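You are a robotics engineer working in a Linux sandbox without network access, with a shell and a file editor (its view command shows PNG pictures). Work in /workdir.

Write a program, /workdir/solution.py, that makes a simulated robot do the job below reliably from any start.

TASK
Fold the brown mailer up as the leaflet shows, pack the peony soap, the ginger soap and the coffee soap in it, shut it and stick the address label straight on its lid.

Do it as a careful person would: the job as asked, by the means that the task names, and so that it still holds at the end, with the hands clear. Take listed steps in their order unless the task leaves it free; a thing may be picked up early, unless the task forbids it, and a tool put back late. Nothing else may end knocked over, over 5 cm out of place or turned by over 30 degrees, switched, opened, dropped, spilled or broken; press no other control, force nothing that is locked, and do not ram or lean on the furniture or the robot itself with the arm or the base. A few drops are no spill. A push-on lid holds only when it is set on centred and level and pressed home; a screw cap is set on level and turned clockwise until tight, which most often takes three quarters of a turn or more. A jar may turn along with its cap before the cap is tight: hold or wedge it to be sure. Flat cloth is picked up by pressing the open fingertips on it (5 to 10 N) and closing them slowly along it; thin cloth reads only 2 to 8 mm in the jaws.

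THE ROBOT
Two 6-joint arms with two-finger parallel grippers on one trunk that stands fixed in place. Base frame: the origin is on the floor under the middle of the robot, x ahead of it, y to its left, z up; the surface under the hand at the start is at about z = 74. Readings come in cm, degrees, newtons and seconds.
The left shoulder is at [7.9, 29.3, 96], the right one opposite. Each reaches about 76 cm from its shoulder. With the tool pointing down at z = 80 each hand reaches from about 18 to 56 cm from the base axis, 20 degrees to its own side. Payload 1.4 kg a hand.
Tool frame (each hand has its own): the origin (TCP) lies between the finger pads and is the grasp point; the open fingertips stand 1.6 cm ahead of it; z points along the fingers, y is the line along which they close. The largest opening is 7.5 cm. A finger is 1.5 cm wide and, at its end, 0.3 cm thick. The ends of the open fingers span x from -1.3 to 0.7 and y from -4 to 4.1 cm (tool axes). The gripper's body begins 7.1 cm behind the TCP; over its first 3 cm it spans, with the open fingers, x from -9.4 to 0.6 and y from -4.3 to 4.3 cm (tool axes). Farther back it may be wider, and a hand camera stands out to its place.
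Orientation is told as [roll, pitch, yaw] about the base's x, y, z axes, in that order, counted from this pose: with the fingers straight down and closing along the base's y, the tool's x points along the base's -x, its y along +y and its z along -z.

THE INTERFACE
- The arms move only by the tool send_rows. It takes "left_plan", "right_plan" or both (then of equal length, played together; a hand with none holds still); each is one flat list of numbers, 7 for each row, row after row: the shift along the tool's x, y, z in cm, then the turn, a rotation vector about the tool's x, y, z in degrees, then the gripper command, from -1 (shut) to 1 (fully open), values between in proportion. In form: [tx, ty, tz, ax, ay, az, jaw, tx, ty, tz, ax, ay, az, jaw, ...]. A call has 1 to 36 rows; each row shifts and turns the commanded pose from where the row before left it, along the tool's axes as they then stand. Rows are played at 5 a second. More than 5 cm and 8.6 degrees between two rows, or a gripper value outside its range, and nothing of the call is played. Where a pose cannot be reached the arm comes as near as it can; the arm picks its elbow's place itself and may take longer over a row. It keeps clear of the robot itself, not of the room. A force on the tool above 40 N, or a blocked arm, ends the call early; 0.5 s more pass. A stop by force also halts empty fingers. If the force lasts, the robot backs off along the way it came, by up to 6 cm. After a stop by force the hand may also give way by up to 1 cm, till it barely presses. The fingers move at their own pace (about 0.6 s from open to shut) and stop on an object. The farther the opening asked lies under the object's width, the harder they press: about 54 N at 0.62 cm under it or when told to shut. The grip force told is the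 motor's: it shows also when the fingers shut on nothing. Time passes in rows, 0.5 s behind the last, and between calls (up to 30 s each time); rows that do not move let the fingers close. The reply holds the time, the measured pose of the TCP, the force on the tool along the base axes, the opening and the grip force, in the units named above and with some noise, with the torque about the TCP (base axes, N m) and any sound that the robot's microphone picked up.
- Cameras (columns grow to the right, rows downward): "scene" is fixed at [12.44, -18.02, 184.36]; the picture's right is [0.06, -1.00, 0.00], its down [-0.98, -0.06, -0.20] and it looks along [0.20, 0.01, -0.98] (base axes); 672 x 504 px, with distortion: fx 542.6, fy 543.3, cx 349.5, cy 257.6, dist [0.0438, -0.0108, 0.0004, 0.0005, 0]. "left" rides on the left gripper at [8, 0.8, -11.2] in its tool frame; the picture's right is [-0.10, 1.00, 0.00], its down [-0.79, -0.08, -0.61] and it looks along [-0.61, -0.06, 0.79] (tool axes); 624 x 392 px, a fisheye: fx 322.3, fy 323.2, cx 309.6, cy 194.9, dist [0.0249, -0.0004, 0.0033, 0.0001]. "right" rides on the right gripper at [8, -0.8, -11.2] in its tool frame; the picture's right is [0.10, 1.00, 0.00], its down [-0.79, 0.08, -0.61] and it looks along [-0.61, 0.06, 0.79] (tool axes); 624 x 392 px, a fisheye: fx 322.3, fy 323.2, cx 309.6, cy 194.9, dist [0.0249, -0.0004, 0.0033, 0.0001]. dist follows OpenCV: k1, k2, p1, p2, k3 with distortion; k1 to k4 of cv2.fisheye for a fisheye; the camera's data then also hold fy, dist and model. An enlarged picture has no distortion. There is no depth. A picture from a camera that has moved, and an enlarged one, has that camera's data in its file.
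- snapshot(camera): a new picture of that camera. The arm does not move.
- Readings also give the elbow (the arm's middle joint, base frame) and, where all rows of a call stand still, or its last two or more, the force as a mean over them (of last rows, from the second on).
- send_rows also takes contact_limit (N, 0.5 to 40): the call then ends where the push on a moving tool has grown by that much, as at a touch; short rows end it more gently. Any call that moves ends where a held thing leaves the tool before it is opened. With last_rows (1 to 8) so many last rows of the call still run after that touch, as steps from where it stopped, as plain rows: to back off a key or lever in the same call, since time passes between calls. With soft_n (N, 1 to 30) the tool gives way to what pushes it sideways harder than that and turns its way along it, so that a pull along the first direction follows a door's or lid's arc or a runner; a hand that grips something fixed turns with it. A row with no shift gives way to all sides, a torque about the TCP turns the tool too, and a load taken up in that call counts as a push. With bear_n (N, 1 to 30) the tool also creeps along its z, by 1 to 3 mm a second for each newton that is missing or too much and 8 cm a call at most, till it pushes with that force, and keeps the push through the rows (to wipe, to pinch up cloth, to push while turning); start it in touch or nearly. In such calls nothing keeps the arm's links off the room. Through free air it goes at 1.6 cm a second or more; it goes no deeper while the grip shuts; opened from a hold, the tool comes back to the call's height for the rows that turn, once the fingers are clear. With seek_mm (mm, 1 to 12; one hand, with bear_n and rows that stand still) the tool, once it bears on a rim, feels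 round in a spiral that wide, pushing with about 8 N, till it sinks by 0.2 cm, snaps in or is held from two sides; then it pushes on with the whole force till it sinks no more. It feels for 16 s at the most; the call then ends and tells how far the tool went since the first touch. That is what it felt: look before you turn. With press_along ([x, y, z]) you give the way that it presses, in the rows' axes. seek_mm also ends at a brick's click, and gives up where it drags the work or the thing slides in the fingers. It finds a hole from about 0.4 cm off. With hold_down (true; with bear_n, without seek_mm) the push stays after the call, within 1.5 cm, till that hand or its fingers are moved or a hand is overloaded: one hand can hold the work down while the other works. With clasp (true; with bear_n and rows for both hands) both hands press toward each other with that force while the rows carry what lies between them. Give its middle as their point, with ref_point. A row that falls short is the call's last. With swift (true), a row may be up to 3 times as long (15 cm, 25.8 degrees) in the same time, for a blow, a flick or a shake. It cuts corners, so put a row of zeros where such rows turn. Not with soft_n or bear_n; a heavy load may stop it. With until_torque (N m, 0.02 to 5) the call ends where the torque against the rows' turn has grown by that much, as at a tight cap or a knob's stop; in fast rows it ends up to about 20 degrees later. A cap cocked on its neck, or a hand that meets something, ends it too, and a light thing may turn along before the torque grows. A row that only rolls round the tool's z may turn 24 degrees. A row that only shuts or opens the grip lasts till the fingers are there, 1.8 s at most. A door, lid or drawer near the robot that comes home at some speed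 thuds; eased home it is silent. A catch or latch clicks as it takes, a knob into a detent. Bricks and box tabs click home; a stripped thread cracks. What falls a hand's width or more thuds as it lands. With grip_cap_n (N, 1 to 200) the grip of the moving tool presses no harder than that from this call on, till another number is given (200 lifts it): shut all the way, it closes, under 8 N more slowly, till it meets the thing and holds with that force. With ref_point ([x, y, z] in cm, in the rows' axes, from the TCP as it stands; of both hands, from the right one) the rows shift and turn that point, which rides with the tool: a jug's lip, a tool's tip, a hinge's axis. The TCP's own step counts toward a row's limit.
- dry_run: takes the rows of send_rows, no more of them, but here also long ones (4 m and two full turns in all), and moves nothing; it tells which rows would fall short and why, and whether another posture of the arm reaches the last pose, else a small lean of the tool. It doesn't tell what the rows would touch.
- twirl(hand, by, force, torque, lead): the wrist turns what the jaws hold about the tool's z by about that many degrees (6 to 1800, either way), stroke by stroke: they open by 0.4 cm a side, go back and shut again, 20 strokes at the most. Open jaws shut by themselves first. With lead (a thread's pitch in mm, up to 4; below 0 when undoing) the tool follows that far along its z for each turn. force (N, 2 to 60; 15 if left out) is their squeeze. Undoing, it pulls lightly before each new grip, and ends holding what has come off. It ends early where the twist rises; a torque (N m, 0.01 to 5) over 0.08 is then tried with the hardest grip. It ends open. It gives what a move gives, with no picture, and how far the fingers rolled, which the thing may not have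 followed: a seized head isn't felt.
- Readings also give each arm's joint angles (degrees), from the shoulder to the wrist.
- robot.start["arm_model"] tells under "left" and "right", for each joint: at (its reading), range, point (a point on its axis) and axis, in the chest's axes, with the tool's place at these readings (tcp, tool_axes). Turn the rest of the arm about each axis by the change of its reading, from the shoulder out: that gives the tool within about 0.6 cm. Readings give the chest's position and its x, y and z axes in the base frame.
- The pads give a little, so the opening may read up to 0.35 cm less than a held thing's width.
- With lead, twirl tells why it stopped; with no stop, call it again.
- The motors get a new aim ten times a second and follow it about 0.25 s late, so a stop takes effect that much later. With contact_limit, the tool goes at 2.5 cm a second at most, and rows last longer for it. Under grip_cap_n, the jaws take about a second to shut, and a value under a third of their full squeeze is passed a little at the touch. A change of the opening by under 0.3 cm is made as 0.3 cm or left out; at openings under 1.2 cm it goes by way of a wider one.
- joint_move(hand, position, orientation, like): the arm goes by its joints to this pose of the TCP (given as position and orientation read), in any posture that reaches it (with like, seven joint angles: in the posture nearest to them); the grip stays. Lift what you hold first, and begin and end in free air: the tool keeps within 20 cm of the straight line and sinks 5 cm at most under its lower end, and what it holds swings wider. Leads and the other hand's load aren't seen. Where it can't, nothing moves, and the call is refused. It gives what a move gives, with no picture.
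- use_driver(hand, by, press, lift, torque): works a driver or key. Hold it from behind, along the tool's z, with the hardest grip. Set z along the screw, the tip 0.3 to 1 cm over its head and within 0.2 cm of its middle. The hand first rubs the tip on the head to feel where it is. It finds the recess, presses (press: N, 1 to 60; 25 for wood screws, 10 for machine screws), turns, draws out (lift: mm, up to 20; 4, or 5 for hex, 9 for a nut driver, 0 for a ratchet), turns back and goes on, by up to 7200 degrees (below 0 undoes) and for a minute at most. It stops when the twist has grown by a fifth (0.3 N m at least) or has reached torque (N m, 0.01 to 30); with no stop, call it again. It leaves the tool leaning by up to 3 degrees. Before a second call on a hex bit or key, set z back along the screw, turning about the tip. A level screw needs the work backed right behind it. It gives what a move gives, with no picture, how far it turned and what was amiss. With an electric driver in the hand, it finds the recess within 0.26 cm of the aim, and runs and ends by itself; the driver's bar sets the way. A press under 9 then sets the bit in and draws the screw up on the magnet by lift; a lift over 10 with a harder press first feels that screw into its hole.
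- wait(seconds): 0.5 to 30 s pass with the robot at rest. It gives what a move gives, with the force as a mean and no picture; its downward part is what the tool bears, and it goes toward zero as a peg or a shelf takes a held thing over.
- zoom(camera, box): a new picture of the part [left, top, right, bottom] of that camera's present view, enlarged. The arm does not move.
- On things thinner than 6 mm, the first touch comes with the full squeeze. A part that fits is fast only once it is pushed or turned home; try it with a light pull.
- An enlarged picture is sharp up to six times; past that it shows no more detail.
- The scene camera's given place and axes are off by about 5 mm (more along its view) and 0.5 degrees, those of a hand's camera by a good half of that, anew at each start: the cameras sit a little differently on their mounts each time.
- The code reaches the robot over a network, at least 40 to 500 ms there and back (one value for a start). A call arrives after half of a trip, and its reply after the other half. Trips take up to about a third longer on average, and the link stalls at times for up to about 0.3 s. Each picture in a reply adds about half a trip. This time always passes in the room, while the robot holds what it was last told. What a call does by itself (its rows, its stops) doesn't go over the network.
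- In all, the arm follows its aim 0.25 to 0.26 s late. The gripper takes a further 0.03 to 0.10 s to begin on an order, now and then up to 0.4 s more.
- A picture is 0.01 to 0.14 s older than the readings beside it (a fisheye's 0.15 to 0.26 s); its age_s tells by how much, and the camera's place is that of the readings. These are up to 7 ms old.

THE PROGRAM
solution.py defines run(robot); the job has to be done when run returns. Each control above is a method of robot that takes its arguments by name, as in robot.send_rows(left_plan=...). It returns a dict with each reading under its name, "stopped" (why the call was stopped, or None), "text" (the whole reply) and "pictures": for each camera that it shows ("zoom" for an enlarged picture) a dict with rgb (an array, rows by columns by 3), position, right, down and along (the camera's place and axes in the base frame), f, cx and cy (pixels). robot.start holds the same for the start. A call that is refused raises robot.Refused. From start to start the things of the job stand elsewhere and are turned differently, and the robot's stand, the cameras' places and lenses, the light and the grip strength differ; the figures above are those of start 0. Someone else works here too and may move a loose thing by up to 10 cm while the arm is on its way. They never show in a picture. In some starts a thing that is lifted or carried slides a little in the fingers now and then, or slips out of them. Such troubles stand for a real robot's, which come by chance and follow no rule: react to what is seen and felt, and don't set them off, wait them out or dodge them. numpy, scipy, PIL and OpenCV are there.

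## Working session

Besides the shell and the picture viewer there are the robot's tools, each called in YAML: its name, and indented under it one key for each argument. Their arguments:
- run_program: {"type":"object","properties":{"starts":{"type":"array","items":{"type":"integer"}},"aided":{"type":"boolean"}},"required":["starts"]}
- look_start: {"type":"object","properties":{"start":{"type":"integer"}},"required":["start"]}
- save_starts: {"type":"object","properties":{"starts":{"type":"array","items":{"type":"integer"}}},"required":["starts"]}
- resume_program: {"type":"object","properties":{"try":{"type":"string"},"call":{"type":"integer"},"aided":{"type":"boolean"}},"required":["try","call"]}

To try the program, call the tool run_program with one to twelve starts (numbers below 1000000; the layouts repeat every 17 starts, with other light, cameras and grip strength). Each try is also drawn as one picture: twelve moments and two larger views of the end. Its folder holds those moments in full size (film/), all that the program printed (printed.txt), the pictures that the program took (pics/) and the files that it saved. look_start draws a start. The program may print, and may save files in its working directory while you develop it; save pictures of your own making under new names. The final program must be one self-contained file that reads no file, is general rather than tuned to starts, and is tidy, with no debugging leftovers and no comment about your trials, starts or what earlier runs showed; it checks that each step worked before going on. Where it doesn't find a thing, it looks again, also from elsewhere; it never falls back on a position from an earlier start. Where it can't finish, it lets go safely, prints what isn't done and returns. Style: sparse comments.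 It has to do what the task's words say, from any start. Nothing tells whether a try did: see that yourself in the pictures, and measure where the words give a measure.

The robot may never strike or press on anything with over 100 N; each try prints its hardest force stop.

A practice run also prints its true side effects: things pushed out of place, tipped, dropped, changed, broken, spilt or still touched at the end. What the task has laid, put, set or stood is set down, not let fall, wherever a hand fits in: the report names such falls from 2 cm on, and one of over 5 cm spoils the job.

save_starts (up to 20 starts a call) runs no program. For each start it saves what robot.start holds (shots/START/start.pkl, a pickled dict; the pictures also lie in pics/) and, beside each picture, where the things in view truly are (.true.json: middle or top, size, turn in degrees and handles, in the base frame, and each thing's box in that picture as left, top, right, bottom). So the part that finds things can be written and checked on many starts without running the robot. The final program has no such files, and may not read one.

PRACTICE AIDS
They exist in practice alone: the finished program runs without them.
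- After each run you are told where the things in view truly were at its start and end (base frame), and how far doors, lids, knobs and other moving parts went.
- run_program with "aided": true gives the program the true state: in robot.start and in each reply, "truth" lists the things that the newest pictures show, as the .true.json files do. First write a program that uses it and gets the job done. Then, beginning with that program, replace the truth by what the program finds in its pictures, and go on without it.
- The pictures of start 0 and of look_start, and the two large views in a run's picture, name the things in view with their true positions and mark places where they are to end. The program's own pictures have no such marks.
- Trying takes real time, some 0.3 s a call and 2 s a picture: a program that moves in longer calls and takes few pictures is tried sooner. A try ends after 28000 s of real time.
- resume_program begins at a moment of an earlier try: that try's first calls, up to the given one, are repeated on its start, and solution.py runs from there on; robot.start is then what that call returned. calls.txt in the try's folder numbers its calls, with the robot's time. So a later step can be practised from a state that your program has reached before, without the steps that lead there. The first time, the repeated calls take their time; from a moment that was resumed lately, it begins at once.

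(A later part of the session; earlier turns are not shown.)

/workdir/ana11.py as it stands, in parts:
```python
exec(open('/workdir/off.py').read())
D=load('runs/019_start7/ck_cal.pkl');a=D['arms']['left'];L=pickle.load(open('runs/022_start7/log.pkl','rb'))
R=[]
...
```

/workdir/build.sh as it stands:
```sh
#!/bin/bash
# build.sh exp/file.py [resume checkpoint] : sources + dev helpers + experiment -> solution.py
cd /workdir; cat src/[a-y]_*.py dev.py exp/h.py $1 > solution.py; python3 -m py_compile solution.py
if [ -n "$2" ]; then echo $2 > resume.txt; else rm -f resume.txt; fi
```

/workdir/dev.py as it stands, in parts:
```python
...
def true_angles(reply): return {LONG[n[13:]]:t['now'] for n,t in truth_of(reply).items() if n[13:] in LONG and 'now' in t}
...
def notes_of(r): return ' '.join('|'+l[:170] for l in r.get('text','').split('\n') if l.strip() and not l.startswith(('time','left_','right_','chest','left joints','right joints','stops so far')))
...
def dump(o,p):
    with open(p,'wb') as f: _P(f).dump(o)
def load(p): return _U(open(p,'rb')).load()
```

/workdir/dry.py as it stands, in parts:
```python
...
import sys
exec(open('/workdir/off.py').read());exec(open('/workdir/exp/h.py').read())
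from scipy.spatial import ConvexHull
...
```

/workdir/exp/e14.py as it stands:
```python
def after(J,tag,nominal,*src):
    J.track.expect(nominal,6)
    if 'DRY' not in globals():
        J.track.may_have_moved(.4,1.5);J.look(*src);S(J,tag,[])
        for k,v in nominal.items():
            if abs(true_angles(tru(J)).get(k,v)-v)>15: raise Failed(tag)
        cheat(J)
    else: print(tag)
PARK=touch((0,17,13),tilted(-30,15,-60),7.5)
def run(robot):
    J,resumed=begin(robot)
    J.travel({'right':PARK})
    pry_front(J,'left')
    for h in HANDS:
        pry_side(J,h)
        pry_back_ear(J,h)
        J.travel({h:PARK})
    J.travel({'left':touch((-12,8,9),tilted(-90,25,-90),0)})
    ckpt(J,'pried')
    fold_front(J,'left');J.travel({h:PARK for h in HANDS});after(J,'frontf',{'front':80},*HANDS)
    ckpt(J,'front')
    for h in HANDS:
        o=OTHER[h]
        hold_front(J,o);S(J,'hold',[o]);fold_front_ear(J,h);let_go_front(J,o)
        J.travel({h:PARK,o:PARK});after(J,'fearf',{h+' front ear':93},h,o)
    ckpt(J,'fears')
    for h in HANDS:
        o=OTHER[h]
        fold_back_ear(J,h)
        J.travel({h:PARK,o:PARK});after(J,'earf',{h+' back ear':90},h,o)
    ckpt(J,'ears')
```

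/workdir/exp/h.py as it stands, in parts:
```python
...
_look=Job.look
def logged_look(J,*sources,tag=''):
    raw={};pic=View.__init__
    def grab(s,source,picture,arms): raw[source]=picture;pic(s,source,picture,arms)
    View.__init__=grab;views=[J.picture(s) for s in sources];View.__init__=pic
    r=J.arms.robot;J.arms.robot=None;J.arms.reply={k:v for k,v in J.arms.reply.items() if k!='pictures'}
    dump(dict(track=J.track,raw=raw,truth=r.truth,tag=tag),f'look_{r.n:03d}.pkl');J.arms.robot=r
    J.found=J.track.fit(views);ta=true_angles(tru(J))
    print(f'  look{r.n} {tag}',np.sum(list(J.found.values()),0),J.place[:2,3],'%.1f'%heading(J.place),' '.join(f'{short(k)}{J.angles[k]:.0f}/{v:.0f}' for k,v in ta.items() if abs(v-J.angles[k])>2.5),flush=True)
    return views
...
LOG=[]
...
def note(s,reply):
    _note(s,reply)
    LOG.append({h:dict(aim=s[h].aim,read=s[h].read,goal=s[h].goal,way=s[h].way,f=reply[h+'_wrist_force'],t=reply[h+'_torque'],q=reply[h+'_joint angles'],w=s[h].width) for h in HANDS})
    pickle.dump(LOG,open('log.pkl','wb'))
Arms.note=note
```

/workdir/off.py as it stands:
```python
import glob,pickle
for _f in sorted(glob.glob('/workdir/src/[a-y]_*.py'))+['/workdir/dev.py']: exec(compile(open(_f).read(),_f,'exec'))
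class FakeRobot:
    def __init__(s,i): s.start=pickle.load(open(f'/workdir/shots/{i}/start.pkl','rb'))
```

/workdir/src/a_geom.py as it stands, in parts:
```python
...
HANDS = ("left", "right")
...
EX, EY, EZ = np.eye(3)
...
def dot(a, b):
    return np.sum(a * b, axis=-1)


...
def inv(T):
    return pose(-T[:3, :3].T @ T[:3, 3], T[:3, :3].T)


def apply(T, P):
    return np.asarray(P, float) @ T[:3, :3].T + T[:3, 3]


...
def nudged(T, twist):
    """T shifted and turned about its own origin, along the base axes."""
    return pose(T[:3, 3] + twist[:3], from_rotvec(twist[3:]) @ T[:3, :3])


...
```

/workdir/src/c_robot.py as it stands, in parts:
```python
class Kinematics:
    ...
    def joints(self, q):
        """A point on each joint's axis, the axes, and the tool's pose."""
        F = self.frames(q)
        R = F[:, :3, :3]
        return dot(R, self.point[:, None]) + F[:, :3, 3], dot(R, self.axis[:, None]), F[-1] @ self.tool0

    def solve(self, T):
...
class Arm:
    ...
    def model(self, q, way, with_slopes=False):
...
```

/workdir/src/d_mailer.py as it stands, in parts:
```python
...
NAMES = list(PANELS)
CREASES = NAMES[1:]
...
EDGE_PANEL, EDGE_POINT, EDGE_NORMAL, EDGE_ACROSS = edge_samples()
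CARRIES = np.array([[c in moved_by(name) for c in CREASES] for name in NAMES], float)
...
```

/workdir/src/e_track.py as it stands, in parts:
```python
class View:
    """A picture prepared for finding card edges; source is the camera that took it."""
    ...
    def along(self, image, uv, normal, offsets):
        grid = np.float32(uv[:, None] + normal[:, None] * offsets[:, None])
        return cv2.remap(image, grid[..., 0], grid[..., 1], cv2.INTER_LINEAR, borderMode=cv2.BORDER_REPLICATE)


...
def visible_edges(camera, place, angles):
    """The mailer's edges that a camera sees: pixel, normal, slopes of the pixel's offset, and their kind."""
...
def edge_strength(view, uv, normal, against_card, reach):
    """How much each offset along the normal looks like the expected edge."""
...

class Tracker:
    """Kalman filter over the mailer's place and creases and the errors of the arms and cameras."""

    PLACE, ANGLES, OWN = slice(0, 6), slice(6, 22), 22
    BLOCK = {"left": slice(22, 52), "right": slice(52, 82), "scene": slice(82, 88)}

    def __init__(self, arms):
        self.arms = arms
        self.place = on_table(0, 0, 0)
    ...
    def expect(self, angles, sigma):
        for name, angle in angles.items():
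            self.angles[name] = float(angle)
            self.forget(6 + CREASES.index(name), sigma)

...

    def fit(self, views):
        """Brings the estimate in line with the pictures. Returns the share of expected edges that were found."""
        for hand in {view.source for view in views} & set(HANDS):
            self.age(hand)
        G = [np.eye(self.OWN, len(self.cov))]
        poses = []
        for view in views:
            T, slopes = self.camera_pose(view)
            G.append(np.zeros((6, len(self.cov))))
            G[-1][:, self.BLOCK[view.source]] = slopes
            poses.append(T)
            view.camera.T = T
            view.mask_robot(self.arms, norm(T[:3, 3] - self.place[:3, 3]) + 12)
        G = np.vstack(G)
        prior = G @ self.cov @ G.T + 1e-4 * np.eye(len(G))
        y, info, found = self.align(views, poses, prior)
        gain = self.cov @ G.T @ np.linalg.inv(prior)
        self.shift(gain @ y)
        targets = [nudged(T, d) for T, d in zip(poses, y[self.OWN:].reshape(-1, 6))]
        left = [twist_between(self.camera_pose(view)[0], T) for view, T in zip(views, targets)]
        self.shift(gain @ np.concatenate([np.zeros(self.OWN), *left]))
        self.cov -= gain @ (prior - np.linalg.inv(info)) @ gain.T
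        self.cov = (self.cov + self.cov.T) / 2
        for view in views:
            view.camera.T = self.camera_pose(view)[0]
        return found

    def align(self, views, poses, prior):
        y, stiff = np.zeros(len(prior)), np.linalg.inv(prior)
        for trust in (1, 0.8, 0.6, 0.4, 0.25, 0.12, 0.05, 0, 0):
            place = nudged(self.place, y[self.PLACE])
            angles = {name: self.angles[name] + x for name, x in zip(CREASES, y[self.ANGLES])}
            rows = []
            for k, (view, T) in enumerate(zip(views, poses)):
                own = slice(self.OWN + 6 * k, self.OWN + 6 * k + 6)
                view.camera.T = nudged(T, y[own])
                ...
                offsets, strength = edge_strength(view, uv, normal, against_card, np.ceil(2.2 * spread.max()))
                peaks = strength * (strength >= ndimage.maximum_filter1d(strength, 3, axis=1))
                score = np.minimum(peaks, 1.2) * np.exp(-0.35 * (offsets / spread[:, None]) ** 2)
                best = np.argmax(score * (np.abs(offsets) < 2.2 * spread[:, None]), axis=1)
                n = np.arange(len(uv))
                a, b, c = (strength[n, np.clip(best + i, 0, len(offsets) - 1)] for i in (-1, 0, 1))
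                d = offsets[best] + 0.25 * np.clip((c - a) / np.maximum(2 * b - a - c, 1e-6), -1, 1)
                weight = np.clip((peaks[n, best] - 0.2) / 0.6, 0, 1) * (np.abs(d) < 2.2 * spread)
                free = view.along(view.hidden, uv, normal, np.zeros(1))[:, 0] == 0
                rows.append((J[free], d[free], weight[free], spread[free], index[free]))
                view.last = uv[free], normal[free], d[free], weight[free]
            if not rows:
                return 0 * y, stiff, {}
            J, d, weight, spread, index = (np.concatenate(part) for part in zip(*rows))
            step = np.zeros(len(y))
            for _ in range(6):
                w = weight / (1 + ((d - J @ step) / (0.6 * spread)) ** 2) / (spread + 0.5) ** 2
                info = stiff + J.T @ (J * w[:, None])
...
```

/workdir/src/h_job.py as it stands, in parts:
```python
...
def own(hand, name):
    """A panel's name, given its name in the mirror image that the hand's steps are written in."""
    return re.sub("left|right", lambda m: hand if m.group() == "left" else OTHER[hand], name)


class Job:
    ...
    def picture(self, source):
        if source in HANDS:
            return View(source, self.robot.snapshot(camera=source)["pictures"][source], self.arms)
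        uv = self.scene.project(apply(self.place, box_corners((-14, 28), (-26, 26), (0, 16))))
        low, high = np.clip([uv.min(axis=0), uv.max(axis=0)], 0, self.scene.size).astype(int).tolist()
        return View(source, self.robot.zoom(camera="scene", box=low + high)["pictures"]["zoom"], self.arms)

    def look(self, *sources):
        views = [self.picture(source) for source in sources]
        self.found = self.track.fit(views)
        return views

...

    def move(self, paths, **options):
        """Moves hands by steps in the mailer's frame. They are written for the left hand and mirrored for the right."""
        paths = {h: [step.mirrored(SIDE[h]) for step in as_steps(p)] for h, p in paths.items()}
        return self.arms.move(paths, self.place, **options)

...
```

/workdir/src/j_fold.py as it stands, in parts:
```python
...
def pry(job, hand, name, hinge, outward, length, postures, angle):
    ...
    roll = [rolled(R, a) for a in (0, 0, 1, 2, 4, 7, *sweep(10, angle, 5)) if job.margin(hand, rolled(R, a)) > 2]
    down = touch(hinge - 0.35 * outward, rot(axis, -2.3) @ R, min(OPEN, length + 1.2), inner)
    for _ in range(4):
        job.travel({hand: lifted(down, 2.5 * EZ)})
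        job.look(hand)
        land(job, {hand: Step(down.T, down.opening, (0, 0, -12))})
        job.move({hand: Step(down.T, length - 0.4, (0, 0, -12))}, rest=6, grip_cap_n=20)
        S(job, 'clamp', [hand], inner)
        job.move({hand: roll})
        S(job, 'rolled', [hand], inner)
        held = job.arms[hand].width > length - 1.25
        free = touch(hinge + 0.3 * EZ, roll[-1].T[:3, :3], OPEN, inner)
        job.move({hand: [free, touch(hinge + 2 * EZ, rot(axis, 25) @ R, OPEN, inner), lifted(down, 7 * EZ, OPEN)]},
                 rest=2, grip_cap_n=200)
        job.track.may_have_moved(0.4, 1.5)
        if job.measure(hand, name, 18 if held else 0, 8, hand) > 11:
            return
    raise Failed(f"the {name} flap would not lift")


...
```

```bash
cd /workdir && python3 - <<'EOF'
s=open('src/e_track.py').read()
s=s.replace('''class Tracker:''','''def support(view, place, angles):
    """How well a picture bears out the edges of a mailer in this place and shape."""
    uv, normal, _, against_card, _ = visible_edges(view.camera, place, angles)
    if not len(uv):
        return 0.0
    offsets, strength = edge_strength(view, uv, normal, against_card, 4)
    found = np.max(np.clip(strength, 0, 1) * np.exp(-0.5 * (offsets / 3.0) ** 2), axis=1)
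    return np.sum((found - 0.3) * (view.along(view.hidden, uv, normal, np.zeros(1))[:, 0] == 0))


class Tracker:''')
s=s.replace('''    def fit(self, views):
        """Brings the estimate in line with the pictures. Returns the share of expected edges that were found."""
''','''    def fit(self, views, shapes=()):
        """Brings the estimate in line with the pictures, in that one of several shapes which they bear out best.

        Returns for each panel how many of its edge points were found and how many were expected.
        """
''')
s=s.replace('''        G = np.vstack(G)
        prior =''','''        G = np.vstack(G)
        if shapes:
            self.expect(shapes[0], 3)
            doubtful = np.any([CARRIES[:, CREASES.index(name)] for name in shapes[0]], axis=0)
            y = self.align(views, poses, G @ self.cov @ G.T + 1e-4 * np.eye(len(G)), doubtful)[0]
            place = nudged(self.place, y[self.PLACE])
            angles = {name: self.angles[name] + x for name, x in zip(CREASES, y[self.ANGLES])}
            self.scores = [sum(support(view, place, {**angles, **shape}) for view in views) for shape in shapes]
            self.expect(shapes[np.argmax(self.scores)], 3)
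        prior =''')
s=s.replace('''    def align(self, views, poses, prior):''','''    def align(self, views, poses, prior, ignored=np.zeros(len(NAMES), bool)):''')
s=s.replace('''                free = view.along(view.hidden, uv, normal, np.zeros(1))[:, 0] == 0
''','''                free = (view.along(view.hidden, uv, normal, np.zeros(1))[:, 0] == 0) & ~ignored[EDGE_PANEL[index]]
''')
open('src/e_track.py','w').write(s)
s=open('src/h_job.py').read()
a=s.index('    def look(');b=s.index('    def move(self')
s=s[:a]+'''    def look(self, *sources, shapes=()):
        views = [self.picture(source) for source in sources]
        self.found = self.track.fit(views, shapes)
        return views

    def measure(self, hand, name, guess, low, high, *sources):
        """Looks for a crease's angle. The name is the one in the hand's mirror image."""
        name = own(hand, name)
        self.look(*sources, shapes=[{name: a} for a in (guess, *np.arange(low, high + 1, 3))])
        return self.angles[name]

'''+s[b:]
open('src/h_job.py','w').write(s)
s=open('exp/h.py').read()
s=s.replace("def logged_look(J,*sources,tag=''):","def logged_look(J,*sources,tag='',shapes=()):").replace("truth=r.truth,tag=tag)","truth=r.truth,tag=tag,shapes=shapes)").replace("J.found=J.track.fit(views);ta","J.found=J.track.fit(views,shapes);ta")
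open('exp/h.py','w').write(s)
EOF
cat > relook.py <<'EOF'
# replays logged looks: python3 relook.py run/look_x.pkl [crease lo hi]
import sys,time,copy
exec(open('/workdir/off.py').read())
def relook(path,shapes=None,truth_for_others=True):
    L=load(path);T=L['track'];ta=true_angles(L)
    if shapes is None: shapes=L.get('shapes',())
    if truth_for_others: T.expect({k:v for k,v in ta.items() if not shapes or k not in shapes[0]},1.5)
    V=[View(s,p,T.arms) for s,p in L['raw'].items()]
    t=time.time();f=T.fit(V,shapes)
    return T,V,f,ta,time.time()-t
if __name__=='__main__':
    import glob
    for path in sorted(glob.glob('runs/0[23]*/look_*.pkl')):
        if path<'runs/024': continue
        try: ta=true_angles(load(path))
        except Exception as e: continue
        for n,v in ta.items():
            if abs(v)>5 or (n in('front',) and path.startswith('runs/028')):
                an=[0]+list(np.arange(-6,120,3))
                T,V,f,ta_,dt=relook(path,[{n:a} for a in an]);sc=np.array(T.scores);b=an[sc.argmax()]
                far=sc[np.abs(np.array(an)-b)>10].max()
                print(path[5:8],path[-7:-4],[v.source[0] for v in V],n,'true %.0f scan %.0f fit %.1f margin %.1f'%(v,b,T.angles[n],sc.max()-far),f[n],'%.1fs'%dt,'BAD' if abs(T.angles[n]-v)>4 else '')
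EOF
python3 relook.py > /tmp/o.txt 2>&1; wc -l /tmp/o.txt; grep -c BAD /tmp/o.txt; grep BAD /tmp/o.txt; grep -v BAD /tmp/o.txt | awk 'NR%4==0'
```

```text
68 /tmp/o.txt
20
024 047 ['l'] left front ear true -6 scan 51 fit 51.1 margin 0.3 (1, 3) 0.9s BAD
024 047 ['l'] right front ear true -6 scan 0 fit 0.0 margin 12.6 (0, 3) 0.9s BAD
024 051 ['l'] left front ear true -38 scan 15 fit 15.0 margin 0.0 (0, 0) 0.9s BAD
024 051 ['l'] right front ear true -38 scan -3 fit -3.0 margin 11.3 (0, 0) 0.9s BAD
027 070 ['r'] left inner true 16 scan 0 fit 0.0 margin 0.0 (0, 0) 1.0s BAD
027 078 ['r'] left inner true 16 scan 0 fit 0.0 margin 0.0 (0, 0) 1.0s BAD
027 080 ['r'] left inner true 16 scan 0 fit 0.0 margin 0.0 (0, 0) 0.8s BAD
027 090 ['r'] left inner true 16 scan 0 fit 0.0 margin 0.0 (0, 0) 0.8s BAD
027 117 ['l'] left inner true 16 scan 0 fit 0.0 margin 0.0 (0, 0) 0.9s BAD
027 128 ['l'] left inner true 16 scan 0 fit 0.0 margin 0.0 (0, 0) 0.9s BAD
027 142 ['l', 'r'] left back ear true 90 scan 117 fit 116.7 margin 0.6 (14, 15) 2.0s BAD
028 077 ['r'] left inner true 22 scan 0 fit 0.0 margin 0.0 (0, 0) 1.0s BAD
028 088 ['r'] left inner true 22 scan 0 fit 0.0 margin 0.0 (0, 0) 1.0s BAD
028 090 ['r'] left inner true 22 scan 0 fit 0.0 margin 0.0 (0, 0) 0.8s BAD
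028 101 ['r'] left inner true 22 scan 0 fit 0.0 margin 0.0 (0, 0) 0.8s BAD
028 141 ['r', 'l'] front true 0 scan 0 fit -4.5 margin 5.2 (9, 9) 2.2s BAD
028 156 ['l', 'r'] left inner true 16 scan 87 fit 86.9 margin 1.7 (16, 23) 1.7s BAD
028 171 ['r', 'l'] left back ear true 15 scan 9 fit 10.4 margin 4.2 (5, 13) 1.3s BAD
028 171 ['r', 'l'] left inner true 16 scan 0 fit 0.0 margin 0.0 (0, 0) 1.4s BAD
030 071 ['l'] left inner true 36 scan 30 fit 30.3 margin 14.4 (16, 33) 0.8s BAD
024 043 ['l'] front true 60 scan 57 fit 57.9 margin 31.9 (46, 51) 0.8s 
027 056 ['l'] left inner true 16 scan 18 fit 16.6 margin 7.4 (14, 17) 0.8s 
027 078 ['r'] right inner true 17 scan 18 fit 18.2 margin 6.2 (17, 25) 1.0s 
027 090 ['r'] right inner true 17 scan 18 fit 18.0 margin 4.8 (11, 12) 0.8s 
027 117 ['l'] right inner true 17 scan 18 fit 17.9 margin 1.7 (12, 14) 0.9s 
027 142 ['l', 'r'] right inner true 17 scan 21 fit 20.5 margin 8.5 (10, 10) 1.9s 
028 064 ['l'] left inner true 22 scan 21 fit 21.1 margin 6.4 (12, 17) 0.8s 
028 088 ['r'] left back ear true 14 scan 12 fit 12.3 margin 10.6 (22, 22) 1.0s 
028 128 ['l', 'r'] left inner true 22 scan 24 fit 23.5 margin 11.3 (40, 49) 2.3s 
028 156 ['l', 'r'] front true 0 scan 0 fit 0.5 margin 12.8 (9, 17) 1.8s 
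030 063 ['l'] left inner true 24 scan 24 fit 23.2 margin 15.5 (26, 33) 0.8s 
030 090 ['l'] left inner true 47 scan 45 fit 43.9 margin 22.4 (34, 49) 0.9s 
```

```bash
cd /workdir && python3 - <<'EOF'
s=open('src/j_fold.py').read()
s=s.replace("""        job.move({hand: roll})
""","""        job.move({hand: roll}, grip_cap_n=13)
""").replace("""        held = job.arms[hand].width > length - 1.25
""","").replace("job.measure(hand, name, 18 if held else 0, 8, hand) > 11","job.measure(hand, name, 0, 3, 33, hand) > 11")
open('src/j_fold.py','w').write(s)
EOF
./build.sh exp/e14.py 026_start10/ck_placed.pkl
```

```text
(no output)
```

resume_program:
  try: "026_start10"
  call: 40
  aided: true

```text
start 10: the program crashed; ended at 175 s after 74 calls; force stops 2, the hardest at 40 N; side effects: none; picture: runs/031_start10/film.png
truly, at the start (base frame, cm): brown mailer middle [37.3, -3.3, 74.1], turned -107.0 degrees; peony soap middle [35.1, 31.4, 75.0], turned -165.0 degrees; brown mailer inside top [37.7, -3.4, 74.3], turned -107.0 degrees; ginger soap middle [59.8, 26.1, 75.0], turned -124.0 degrees; coffee soap middle [49.0, 29.2, 75.0], turned -1.0 degrees; address label middle [38.6, -40.0, 81.6], turned -86.0 degrees; brown mailer right outer wall middle [33.2, -16.9, 74.1], turned to -0.0 degrees (shut 90.0, open 0.0); brown mailer front wall middle [28.4, -0.6, 74.1], turned to 0.0 degrees (shut 90.0, open 0.0); brown mailer right front ear middle [24.7, -13.2, 74.1], turned to -0.0 degrees (shut 90.0, open 0.0); brown mailer right wall top middle [32.1, -20.5, 74.1], turned to 0.0 degrees (shut 90.0, open 0.0); brown mailer back wall middle [46.2, -6.0, 74.1], turned to -0.0 degrees (shut 90.0, open 0.0); brown mailer right back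 ear middle [42.3, -18.5, 74.1], turned to 0.0 degrees (shut 90.0, open 0.0); brown mailer right inner wall middle [31.0, -24.0, 74.1], turned to 0.0 degrees (shut 90.0, open 0.0); brown mailer left front ear middle [32.3, 11.9, 74.1], turned to -0.0 degrees (shut 90.0, open 0.0); brown mailer left outer wall middle [41.4, 10.3, 74.1], turned to -0.0 degrees (shut 90.0, open 0.0); brown mailer right lid wing middle [51.4, -20.3, 74.1], turned to 0.0 degrees (shut 90.0, open 0.0)
truly, at the end (base frame, cm): brown mailer middle [41.5, -1.0, 74.2], turned -105.0 degrees; peony soap middle [35.1, 31.4, 75.0], turned -165.0 degrees; brown mailer inside top [41.9, -1.1, 74.3], turned -105.0 degrees; ginger soap middle [59.8, 26.1, 75.0], turned -124.0 degrees; coffee soap middle [49.0, 29.2, 75.0], turned -1.0 degrees; address label middle [38.6, -40.0, 81.6], turned -86.0 degrees; brown mailer left front ear middle [36.3, 14.0, 75.3], turned to 0.1 degrees (shut 90.0, open 0.0); brown mailer right inner wall middle [35.9, -21.7, 75.3], turned to 21.0 degrees (shut 90.0, open 0.0); brown mailer right wall top middle [36.8, -18.3, 74.2], turned to -0.9 degrees (shut 90.0, open 0.0); brown mailer right outer wall middle [37.7, -14.7, 74.2], turned to 0.1 degrees (shut 90.0, open 0.0); brown mailer left outer wall middle [45.2, 12.8, 74.2], turned to 0.1 degrees (shut 90.0, open 0.0); brown mailer left inner wall middle [47.1, 19.7, 75.4], turned to 22.1 degrees (shut 90.0, open 0.0); brown mailer left wall top middle [46.2, 16.4, 74.2], turned to -0.8 degrees (shut 90.0, open 0.0); brown mailer right back ear middle [46.9, -15.8, 75.2], turned to 23.7 degrees (shut 90.0, open 0.0); brown mailer right front ear middle [29.4, -11.3, 75.3], turned to 0.0 degrees (shut 90.0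, open 0.0); brown mailer front wall middle [32.7, 1.4, 75.3], turned to 20.3 degrees (shut 90.0, open 0.0)
truly, parts that move: brown mailer right outer wall turns from 90 (shut) to 0 (open) degrees: -0 at the start, -0.1 to 0.3 on the way, 0.1 at the end; brown mailer front wall turns from 90 (shut) to 0 (open) degrees: 0 at the start, 0 to 47 on the way, 20.3 at the end; brown mailer right front ear turns from 90 (shut) to 0 (open) degrees: -0 at the start, -0 to -0 on the way, 0 at the end; brown mailer right wall top turns from 90 (shut) to 0 (open) degrees: 0 at the start, -1.1 to 1.9 on the way, -0.9 at the end; brown mailer back wall turns from 90 (shut) to 0 (open) degrees: -0 at the start, -0 to -0 on the way, 0 at the end; brown mailer right back ear turns from 90 (shut) to 0 (open) degrees: 0 at the start, 0 to 55.5 on the way, 23.7 at the end; brown mailer right inner wall turns from 90 (shut) to 0 (open) degrees: 0 at the start, 0 to 52.2 on the way, 21 at the end; brown mailer left front ear turns from 90 (shut) to 0 (open) degrees: -0 at the start, -0 to 0.1 on the way, 0.1 at the end
  look43  [133 135] [39.07 -1.53] -0.7 
clamp l[-6.4 6.4 0.1] e[-0.3 0.4 -0.1][ 1. 0. -0.] x[ 2. -1. -15.] w6.4 M[-0.2 -0.3] -0  
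rolled l[-6.1 6.1 0.6] e[-0.1 0.1 0.3][ 1. -0. -0.] x[ 1. -0. -10.] w6.2 M[-0.1 -0.2] 1 F47 
  look49  [128 141] [38.81 -1.33] -0.2 
  look51  [104 115] [38.83 -1.24] -0.3 
clamp l[-0.8 18.8 0. ] e[-0.8 0.1 -0.3][ 0. 1. -0.] x[ 0. -2. -10.] w6.2 M[-0.1 0. ] -1  
rolled l[-0.5 18.4 0.9] e[-0.5 -0.1 0.4][-0. 1. 1.] x[ 1. 0. -12.] w5.7 M[-0.2 -0.1] -1 li54 
  look61  [134 143] [38.45 -1.12] -1.2 
  look63  [109 125] [38.48 -1.21] -1.4 
clamp l[ 8.2 11.3 0.1] e[-0.4 0.3 -0.1][-0. 1. -0.] x[ 0. -1. -12.] w5.1 M[0.2 0.2] 0 li22 
rolled l[ 8.5 10.5 0.8] e[-0. -0. 0.4][-0. 1. -0.] x[ -0. 0. -12.] w4.8 M[0.1 0.2] -1 lbe56 
  look73  [109 127] [38.52 -0.74] -1.3 
  look76  [100 113] [38.5  -0.82] -1.3 
clamp r[-0.6 18.8 0. ] e[-0.6 0.1 -0.2][0. 1. 0.] x[ 1. -2. -10.] w6.1 M[ 0. -0.3] 0 lbe23 
rolled r[-0.7 18.3 0.8] e[-0.7 -0.2 0.2][-2. 2. 1.] x[ 1. -1. -10.] w5.5 M[-0.1 -0.3] 0 ri52 rt2 
  look86  [133 139] [38.2  -0.99] -0.7 
  look88  [107 125] [38.28 -0.97] -0.8 
clamp r[ 7.7 11. -0.2] e[-0.9 0.1 -0.4][-0. 2. -1.] x[ 0. -1. -12.] w5.1 M[ 0.1 -0.5] -0 ri21 rt-1 
rolled r[ 7.8 10.5 0.3] e[-0.8 -0.1 -0.1][-1. 3. 0.] x[ 1. -0. -11.] w4.9 M[-0.1 -0.7] 1 rbe56 
  look98  [119 133] [38.14 -1.34] 0.2 
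== pried call 100
over l[-6.9 11.6 -0.1] e[-5.1 4.1 -3. ][ 9. 10. 1.] x[ 8. -3. -10.] w0.0 M[3.4 0.4] -15 F13 rbe24 
  look114  [ 37 425] [37.71 -1.29] -1.6 F80/20
frontf M[3.8 0.4] -13 F20 
Traceback (most recent call last):
  File "solution.py", line 1237, in run
    fold_front(J,'left');J.travel({h:PARK for h in HANDS});after(J,'frontf',{'front':80},*HANDS)
                                                           ~~~~~^^^^^^^^^^^^^^^^^^^^^^^^^^^^^^^^
  File "solution.py", line 1223, in after
    if abs(true_angles(tru(J)).get(k,v)-v)>15: raise Failed(tag)
                                               ^^^^^^^^^^^^^^^^^
<run_path>.Failed: frontf
```

```bash
cd /workdir; head -14 runs/031*/printed.txt
```

```text
  look43  [133 135] [39.07 -1.53] -0.7 
clamp l[-6.4 6.4 0.1] e[-0.3 0.4 -0.1][ 1. 0. -0.] x[ 2. -1. -15.] w6.4 M[-0.2 -0.3] -0  
rolled l[-6.1 6.1 0.6] e[-0.1 0.1 0.3][ 1. -0. -0.] x[ 1. -0. -10.] w6.2 M[-0.1 -0.2] 1 F47 
  look49  [128 141] [38.81 -1.33] -0.2 
  look51  [104 115] [38.83 -1.24] -0.3 
clamp l[-0.8 18.8 0. ] e[-0.8 0.1 -0.3][ 0. 1. -0.] x[ 0. -2. -10.] w6.2 M[-0.1 0. ] -1  
rolled l[-0.5 18.4 0.9] e[-0.5 -0.1 0.4][-0. 1. 1.] x[ 1. 0. -12.] w5.7 M[-0.2 -0.1] -1 li54 
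  look61  [134 143] [38.45 -1.12] -1.2 
  look63  [109 125] [38.48 -1.21] -1.4 
clamp l[ 8.2 11.3 0.1] e[-0.4 0.3 -0.1][-0. 1. -0.] x[ 0. -1. -12.] w5.1 M[0.2 0.2] 0 li22 
rolled l[ 8.5 10.5 0.8] e[-0. -0. 0.4][-0. 1. -0.] x[ -0. 0. -12.] w4.8 M[0.1 0.2] -1 lbe56 
  look73  [109 127] [38.52 -0.74] -1.3 
  look76  [100 113] [38.5  -0.82] -1.3 
clamp r[-0.6 18.8 0. ] e[-0.6 0.1 -0.2][0. 1. 0.] x[ 1. -2. -10.] w6.1 M[ 0. -0.3] 0 lbe23 
```

```bash
cd /workdir && cat > lg.py <<'EOF'
import sys
exec(open('/workdir/off.py').read())
run=glob.glob(f'runs/{sys.argv[1]}*')[0]
L=pickle.load(open(run+'/log.pkl','rb'));J=load(sorted(glob.glob(run+'/look_*.pkl'))[-1])['track']
for i,l in list(enumerate(L))[int(sys.argv[2]):int(sys.argv[3]) or None]:
    o=[]
    for h in HANDS:
        A=J.arms[h];T=inv(J.place)@A.model(A.kin.solve(l[h]['read'])[0],0.);G=inv(J.place)@l[h]['goal']
        o.append(f"{h[0]}{apply(T,(.3,0,1.6)).round(1)} g{apply(G,(.3,0,1.6)).round(1)} f{np.round(l[h]['f'])} w{l[h]['w']:.1f}")
    print(i,re.sub(r'\s+',' ',' '.join(o)),l.get('text',''))
EOF
python3 lg.py 031 -14 0; tail -16 runs/031_start10/calls.txt | cut -c1-250
python3 - <<'EOF'
s=open('/workdir/exp/h.py').read()
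s=s.replace("""    pickle.dump(LOG""","""    LOG[-1]['text']=notes_of(reply)
    if reply.get('stopped') or 'as far as' in reply['text']: print('  !!',s.robot.n,notes_of(reply),flush=True)
    pickle.dump(LOG""")
open('/workdir/exp/h.py','w').write(s)
EOF
```

```text
48 l[ 1. 17.7 13.3] g[ 0.8 17.6 13. ] f[-1. -0. -1.] w7.5 r[ 0.1 -17. 13.2] g[ -0. -17. 13.] f[5. 2. 0.] w7.5 
49 l[-12.2 8. 8.2] g[-12. 8. 9.] f[ 4. -3. -0.] w0.0 r[ 0.1 -17. 13.2] g[ -0. -17. 13.] f[ 5. 2. -1.] w7.5 
50 l[-12.2 7.9 8.2] g[-12. 8. 9.] f[ 5. -3. -1.] w0.0 r[ 4. -5.9 3.2] g[ 4.2 -6. 3.3] f[ 1. -0. 2.] w4.0 
51 l[-12.2 8. 8.2] g[-12. 8. 9.] f[ 5. -4. 1.] w0.0 r[ 4. -5.9 1.5] g[ 4.2 -6. 1.5] f[1. 0. 2.] w4.0 
52 l[-12.2 8. 8.2] g[-12. 8. 9.] f[ 4. -4. -0.] w0.0 r[ 4.3 -6.1 1.5] g[ 4.2 -6. 1.5] f[-1. 1. 3.] w4.0 
53 l[-12.2 8. 8.2] g[-12. 8. 9.] f[ 5. -4. -0.] w0.0 r[ 4.1 -6. 1.4] g[ 4.2 -6. 1.5] f[-2. -0. 2.] w4.0 
54 l[-12.3 8. 8.2] g[-12. 8. 9.] f[ 4. -3. -1.] w0.0 r[ 4.3 -6.2 1.5] g[ 4.2 -6. 1.5] f[ 8. 6. -2.] w4.0 
55 l[-12.3 8. 8.2] g[-12. 8. 9.] f[ 4. -3. -0.] w0.0 r[ 4.3 -6.3 1.5] g[ 4.2 -6. 1.5] f[ 9. 5. -3.] w4.0 
56 l[-12.2 8. 8.1] g[-12. 8. 9.] f[ 5. -3. -1.] w0.0 r[ 3.9 -6.4 -0.2] g[ 4.2 -6. 0.3] f[ 0. -1. 20.] w4.0 
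57 l[-13.8 7.6 4.7] g[-13.4 7.5 5.3] f[2. 1. 3.] w0.0 r[ 3.9 -6.4 -0.2] g[ 4.2 -6. 0.3] f[ 1. -1. 21.] w4.0 
58 l[-13.9 7.7 -0.3] g[-13.4 7.5 0.3] f[0. 0. 4.] w0.0 r[ 3.9 -6.4 -0.2] g[ 4.2 -6. 0.3] f[ 1. -1. 20.] w4.0 
59 l[-6.9 11.7 -0.1] g[-1.9 7.5 2.8] f[-17. 7. 17.] w0.0 r[ 5.5 -6.4 -0.2] g[ 4.2 -6. 0.3] f[-0. -2. 20.] w4.0 
60 l[-8.4 7.3 8.8] g[-8.7 7.5 9.5] f[ 0. 2. -3.] w0.0 r[ 5.5 -6.4 -0.2] g[ 4.2 -6. 0.3] f[ 1. -2. 21.] w4.0 
61 l[-0.3 17.4 12. ] g[ 0. 17. 13.] f[-8. 2. -2.] w7.5 r[ 0.1 -16.9 13. ] g[ -0. -17. 13.] f[6. 2. 0.] w7.5 
99 148.4 s send_rows
100 151.4 s send_rows
101 154.1 s send_rows
102 155.2 s send_rows
103 156.2 s send_rows
104 157.2 s send_rows
105 158.2 s send_rows
106 159.2 s send_rows
107 160.7 s send_rows
108 162.9 s send_rows
109 164.3 s send_rows
110 168.3 s send_rows
111 170.9 s send_rows
112 175.0 s send_rows
113 175.0 s snapshot
114 175.1 s snapshot
```

View /workdir/runs/031_start10/film.png

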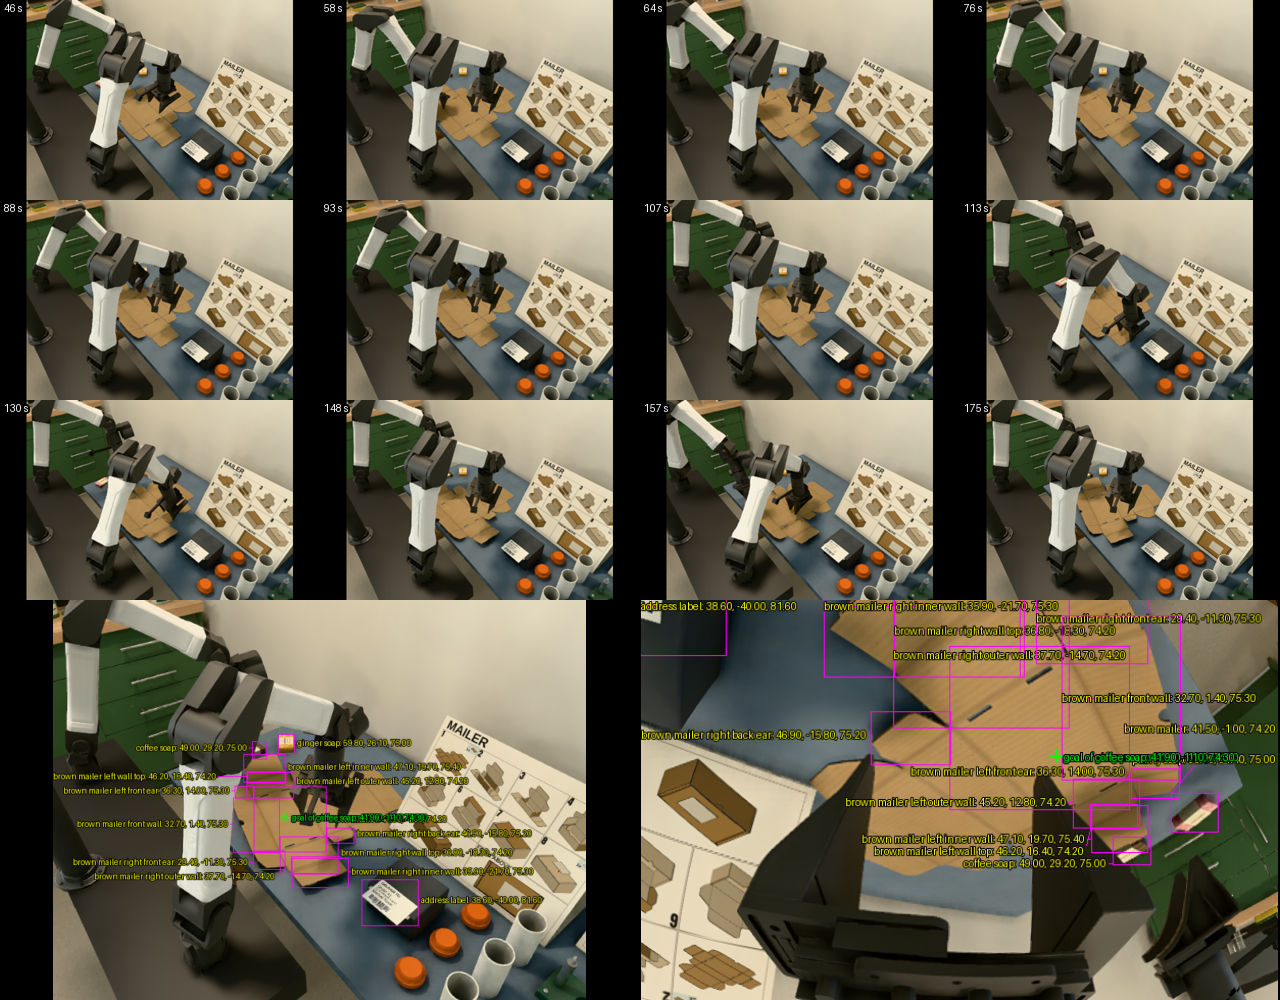

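```bash
cd /workdir && cat > ana13.py <<'EOF'
exec(open('/workdir/off.py').read())
rows=[]
for run in sorted(glob.glob('runs/02[4-9]*')+glob.glob('runs/03*')):
    try: L=pickle.load(open(run+'/log.pkl','rb'));T=load(sorted(glob.glob(run+'/look_*.pkl'))[-1])['track']
    except Exception as e: print(run,e);continue
    for h in HANDS:
        A=T.arms[h];prev=None
        for l in L:
            d=l[h];qa=A.kin.solve(d['aim'])[0];q=A.kin.solve(d['read'])[0]
            if prev is not None and apply(d['goal'],(0,0,1.6))[2]>75.1 and d['read'][2,3]>76 and np.abs(qa-prev[0]).max()>.05 and np.abs(qa-q).max()<3.5:
                P,ax,Tt=A.kin.joints(q)
                lever=np.cross(apply(Tt,(-3,0,-10))-P,-EZ)
                rows.append((int(run[5:8]),h=='left',qa-q,d['way'],q,dot(lever,ax),q-prev[1],qa-prev[0]))
            prev=(qa,q)
run,left,lag,way,q,lev,dq,da=[np.array(x) for x in zip(*rows)]
pickle.dump((run,left,lag,way,q,lev,dq,da),open('lag.pkl','wb'))
print(len(run))
import cv2
im=np.full((900,1500,3),255,np.uint8)
for j in range(6):
    x0,y0=(j%3)*500,(j//3)*450
    cv2.line(im,(x0,y0+225),(x0+490,y0+225),(0,0,0));
    for v in (-2,-1,1,2): cv2.line(im,(x0,y0+225-v*100),(x0+490,y0+225-v*100),(220,220,220))
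    X=lev[:,j] if j else q[:,0];lo,hi=X.min(),X.max()
    cv2.putText(im,f'j{j} {lo:.0f}..{hi:.0f}',(x0+5,y0+15),0,.5,(0,0,0))
    for i in range(len(run)):
        if abs(way[i,j])<.99: continue
        big=abs(dq[i,j])>1.5
        col=((200,0,0) if left[i] else (0,150,0)) if way[i,j]>0 else ((0,0,220) if left[i] else (0,160,255))
        cv2.circle(im,(int(x0+10+(X[i]-lo)/(hi-lo)*470),int(y0+225-lag[i,j]*100)),3 if big else 2,col,-1 if big else 1)
cv2.imwrite('pics/m.png',im)
EOF
python3 ana13.py
```

```text
runs/029_start10 list index out of range
213
```

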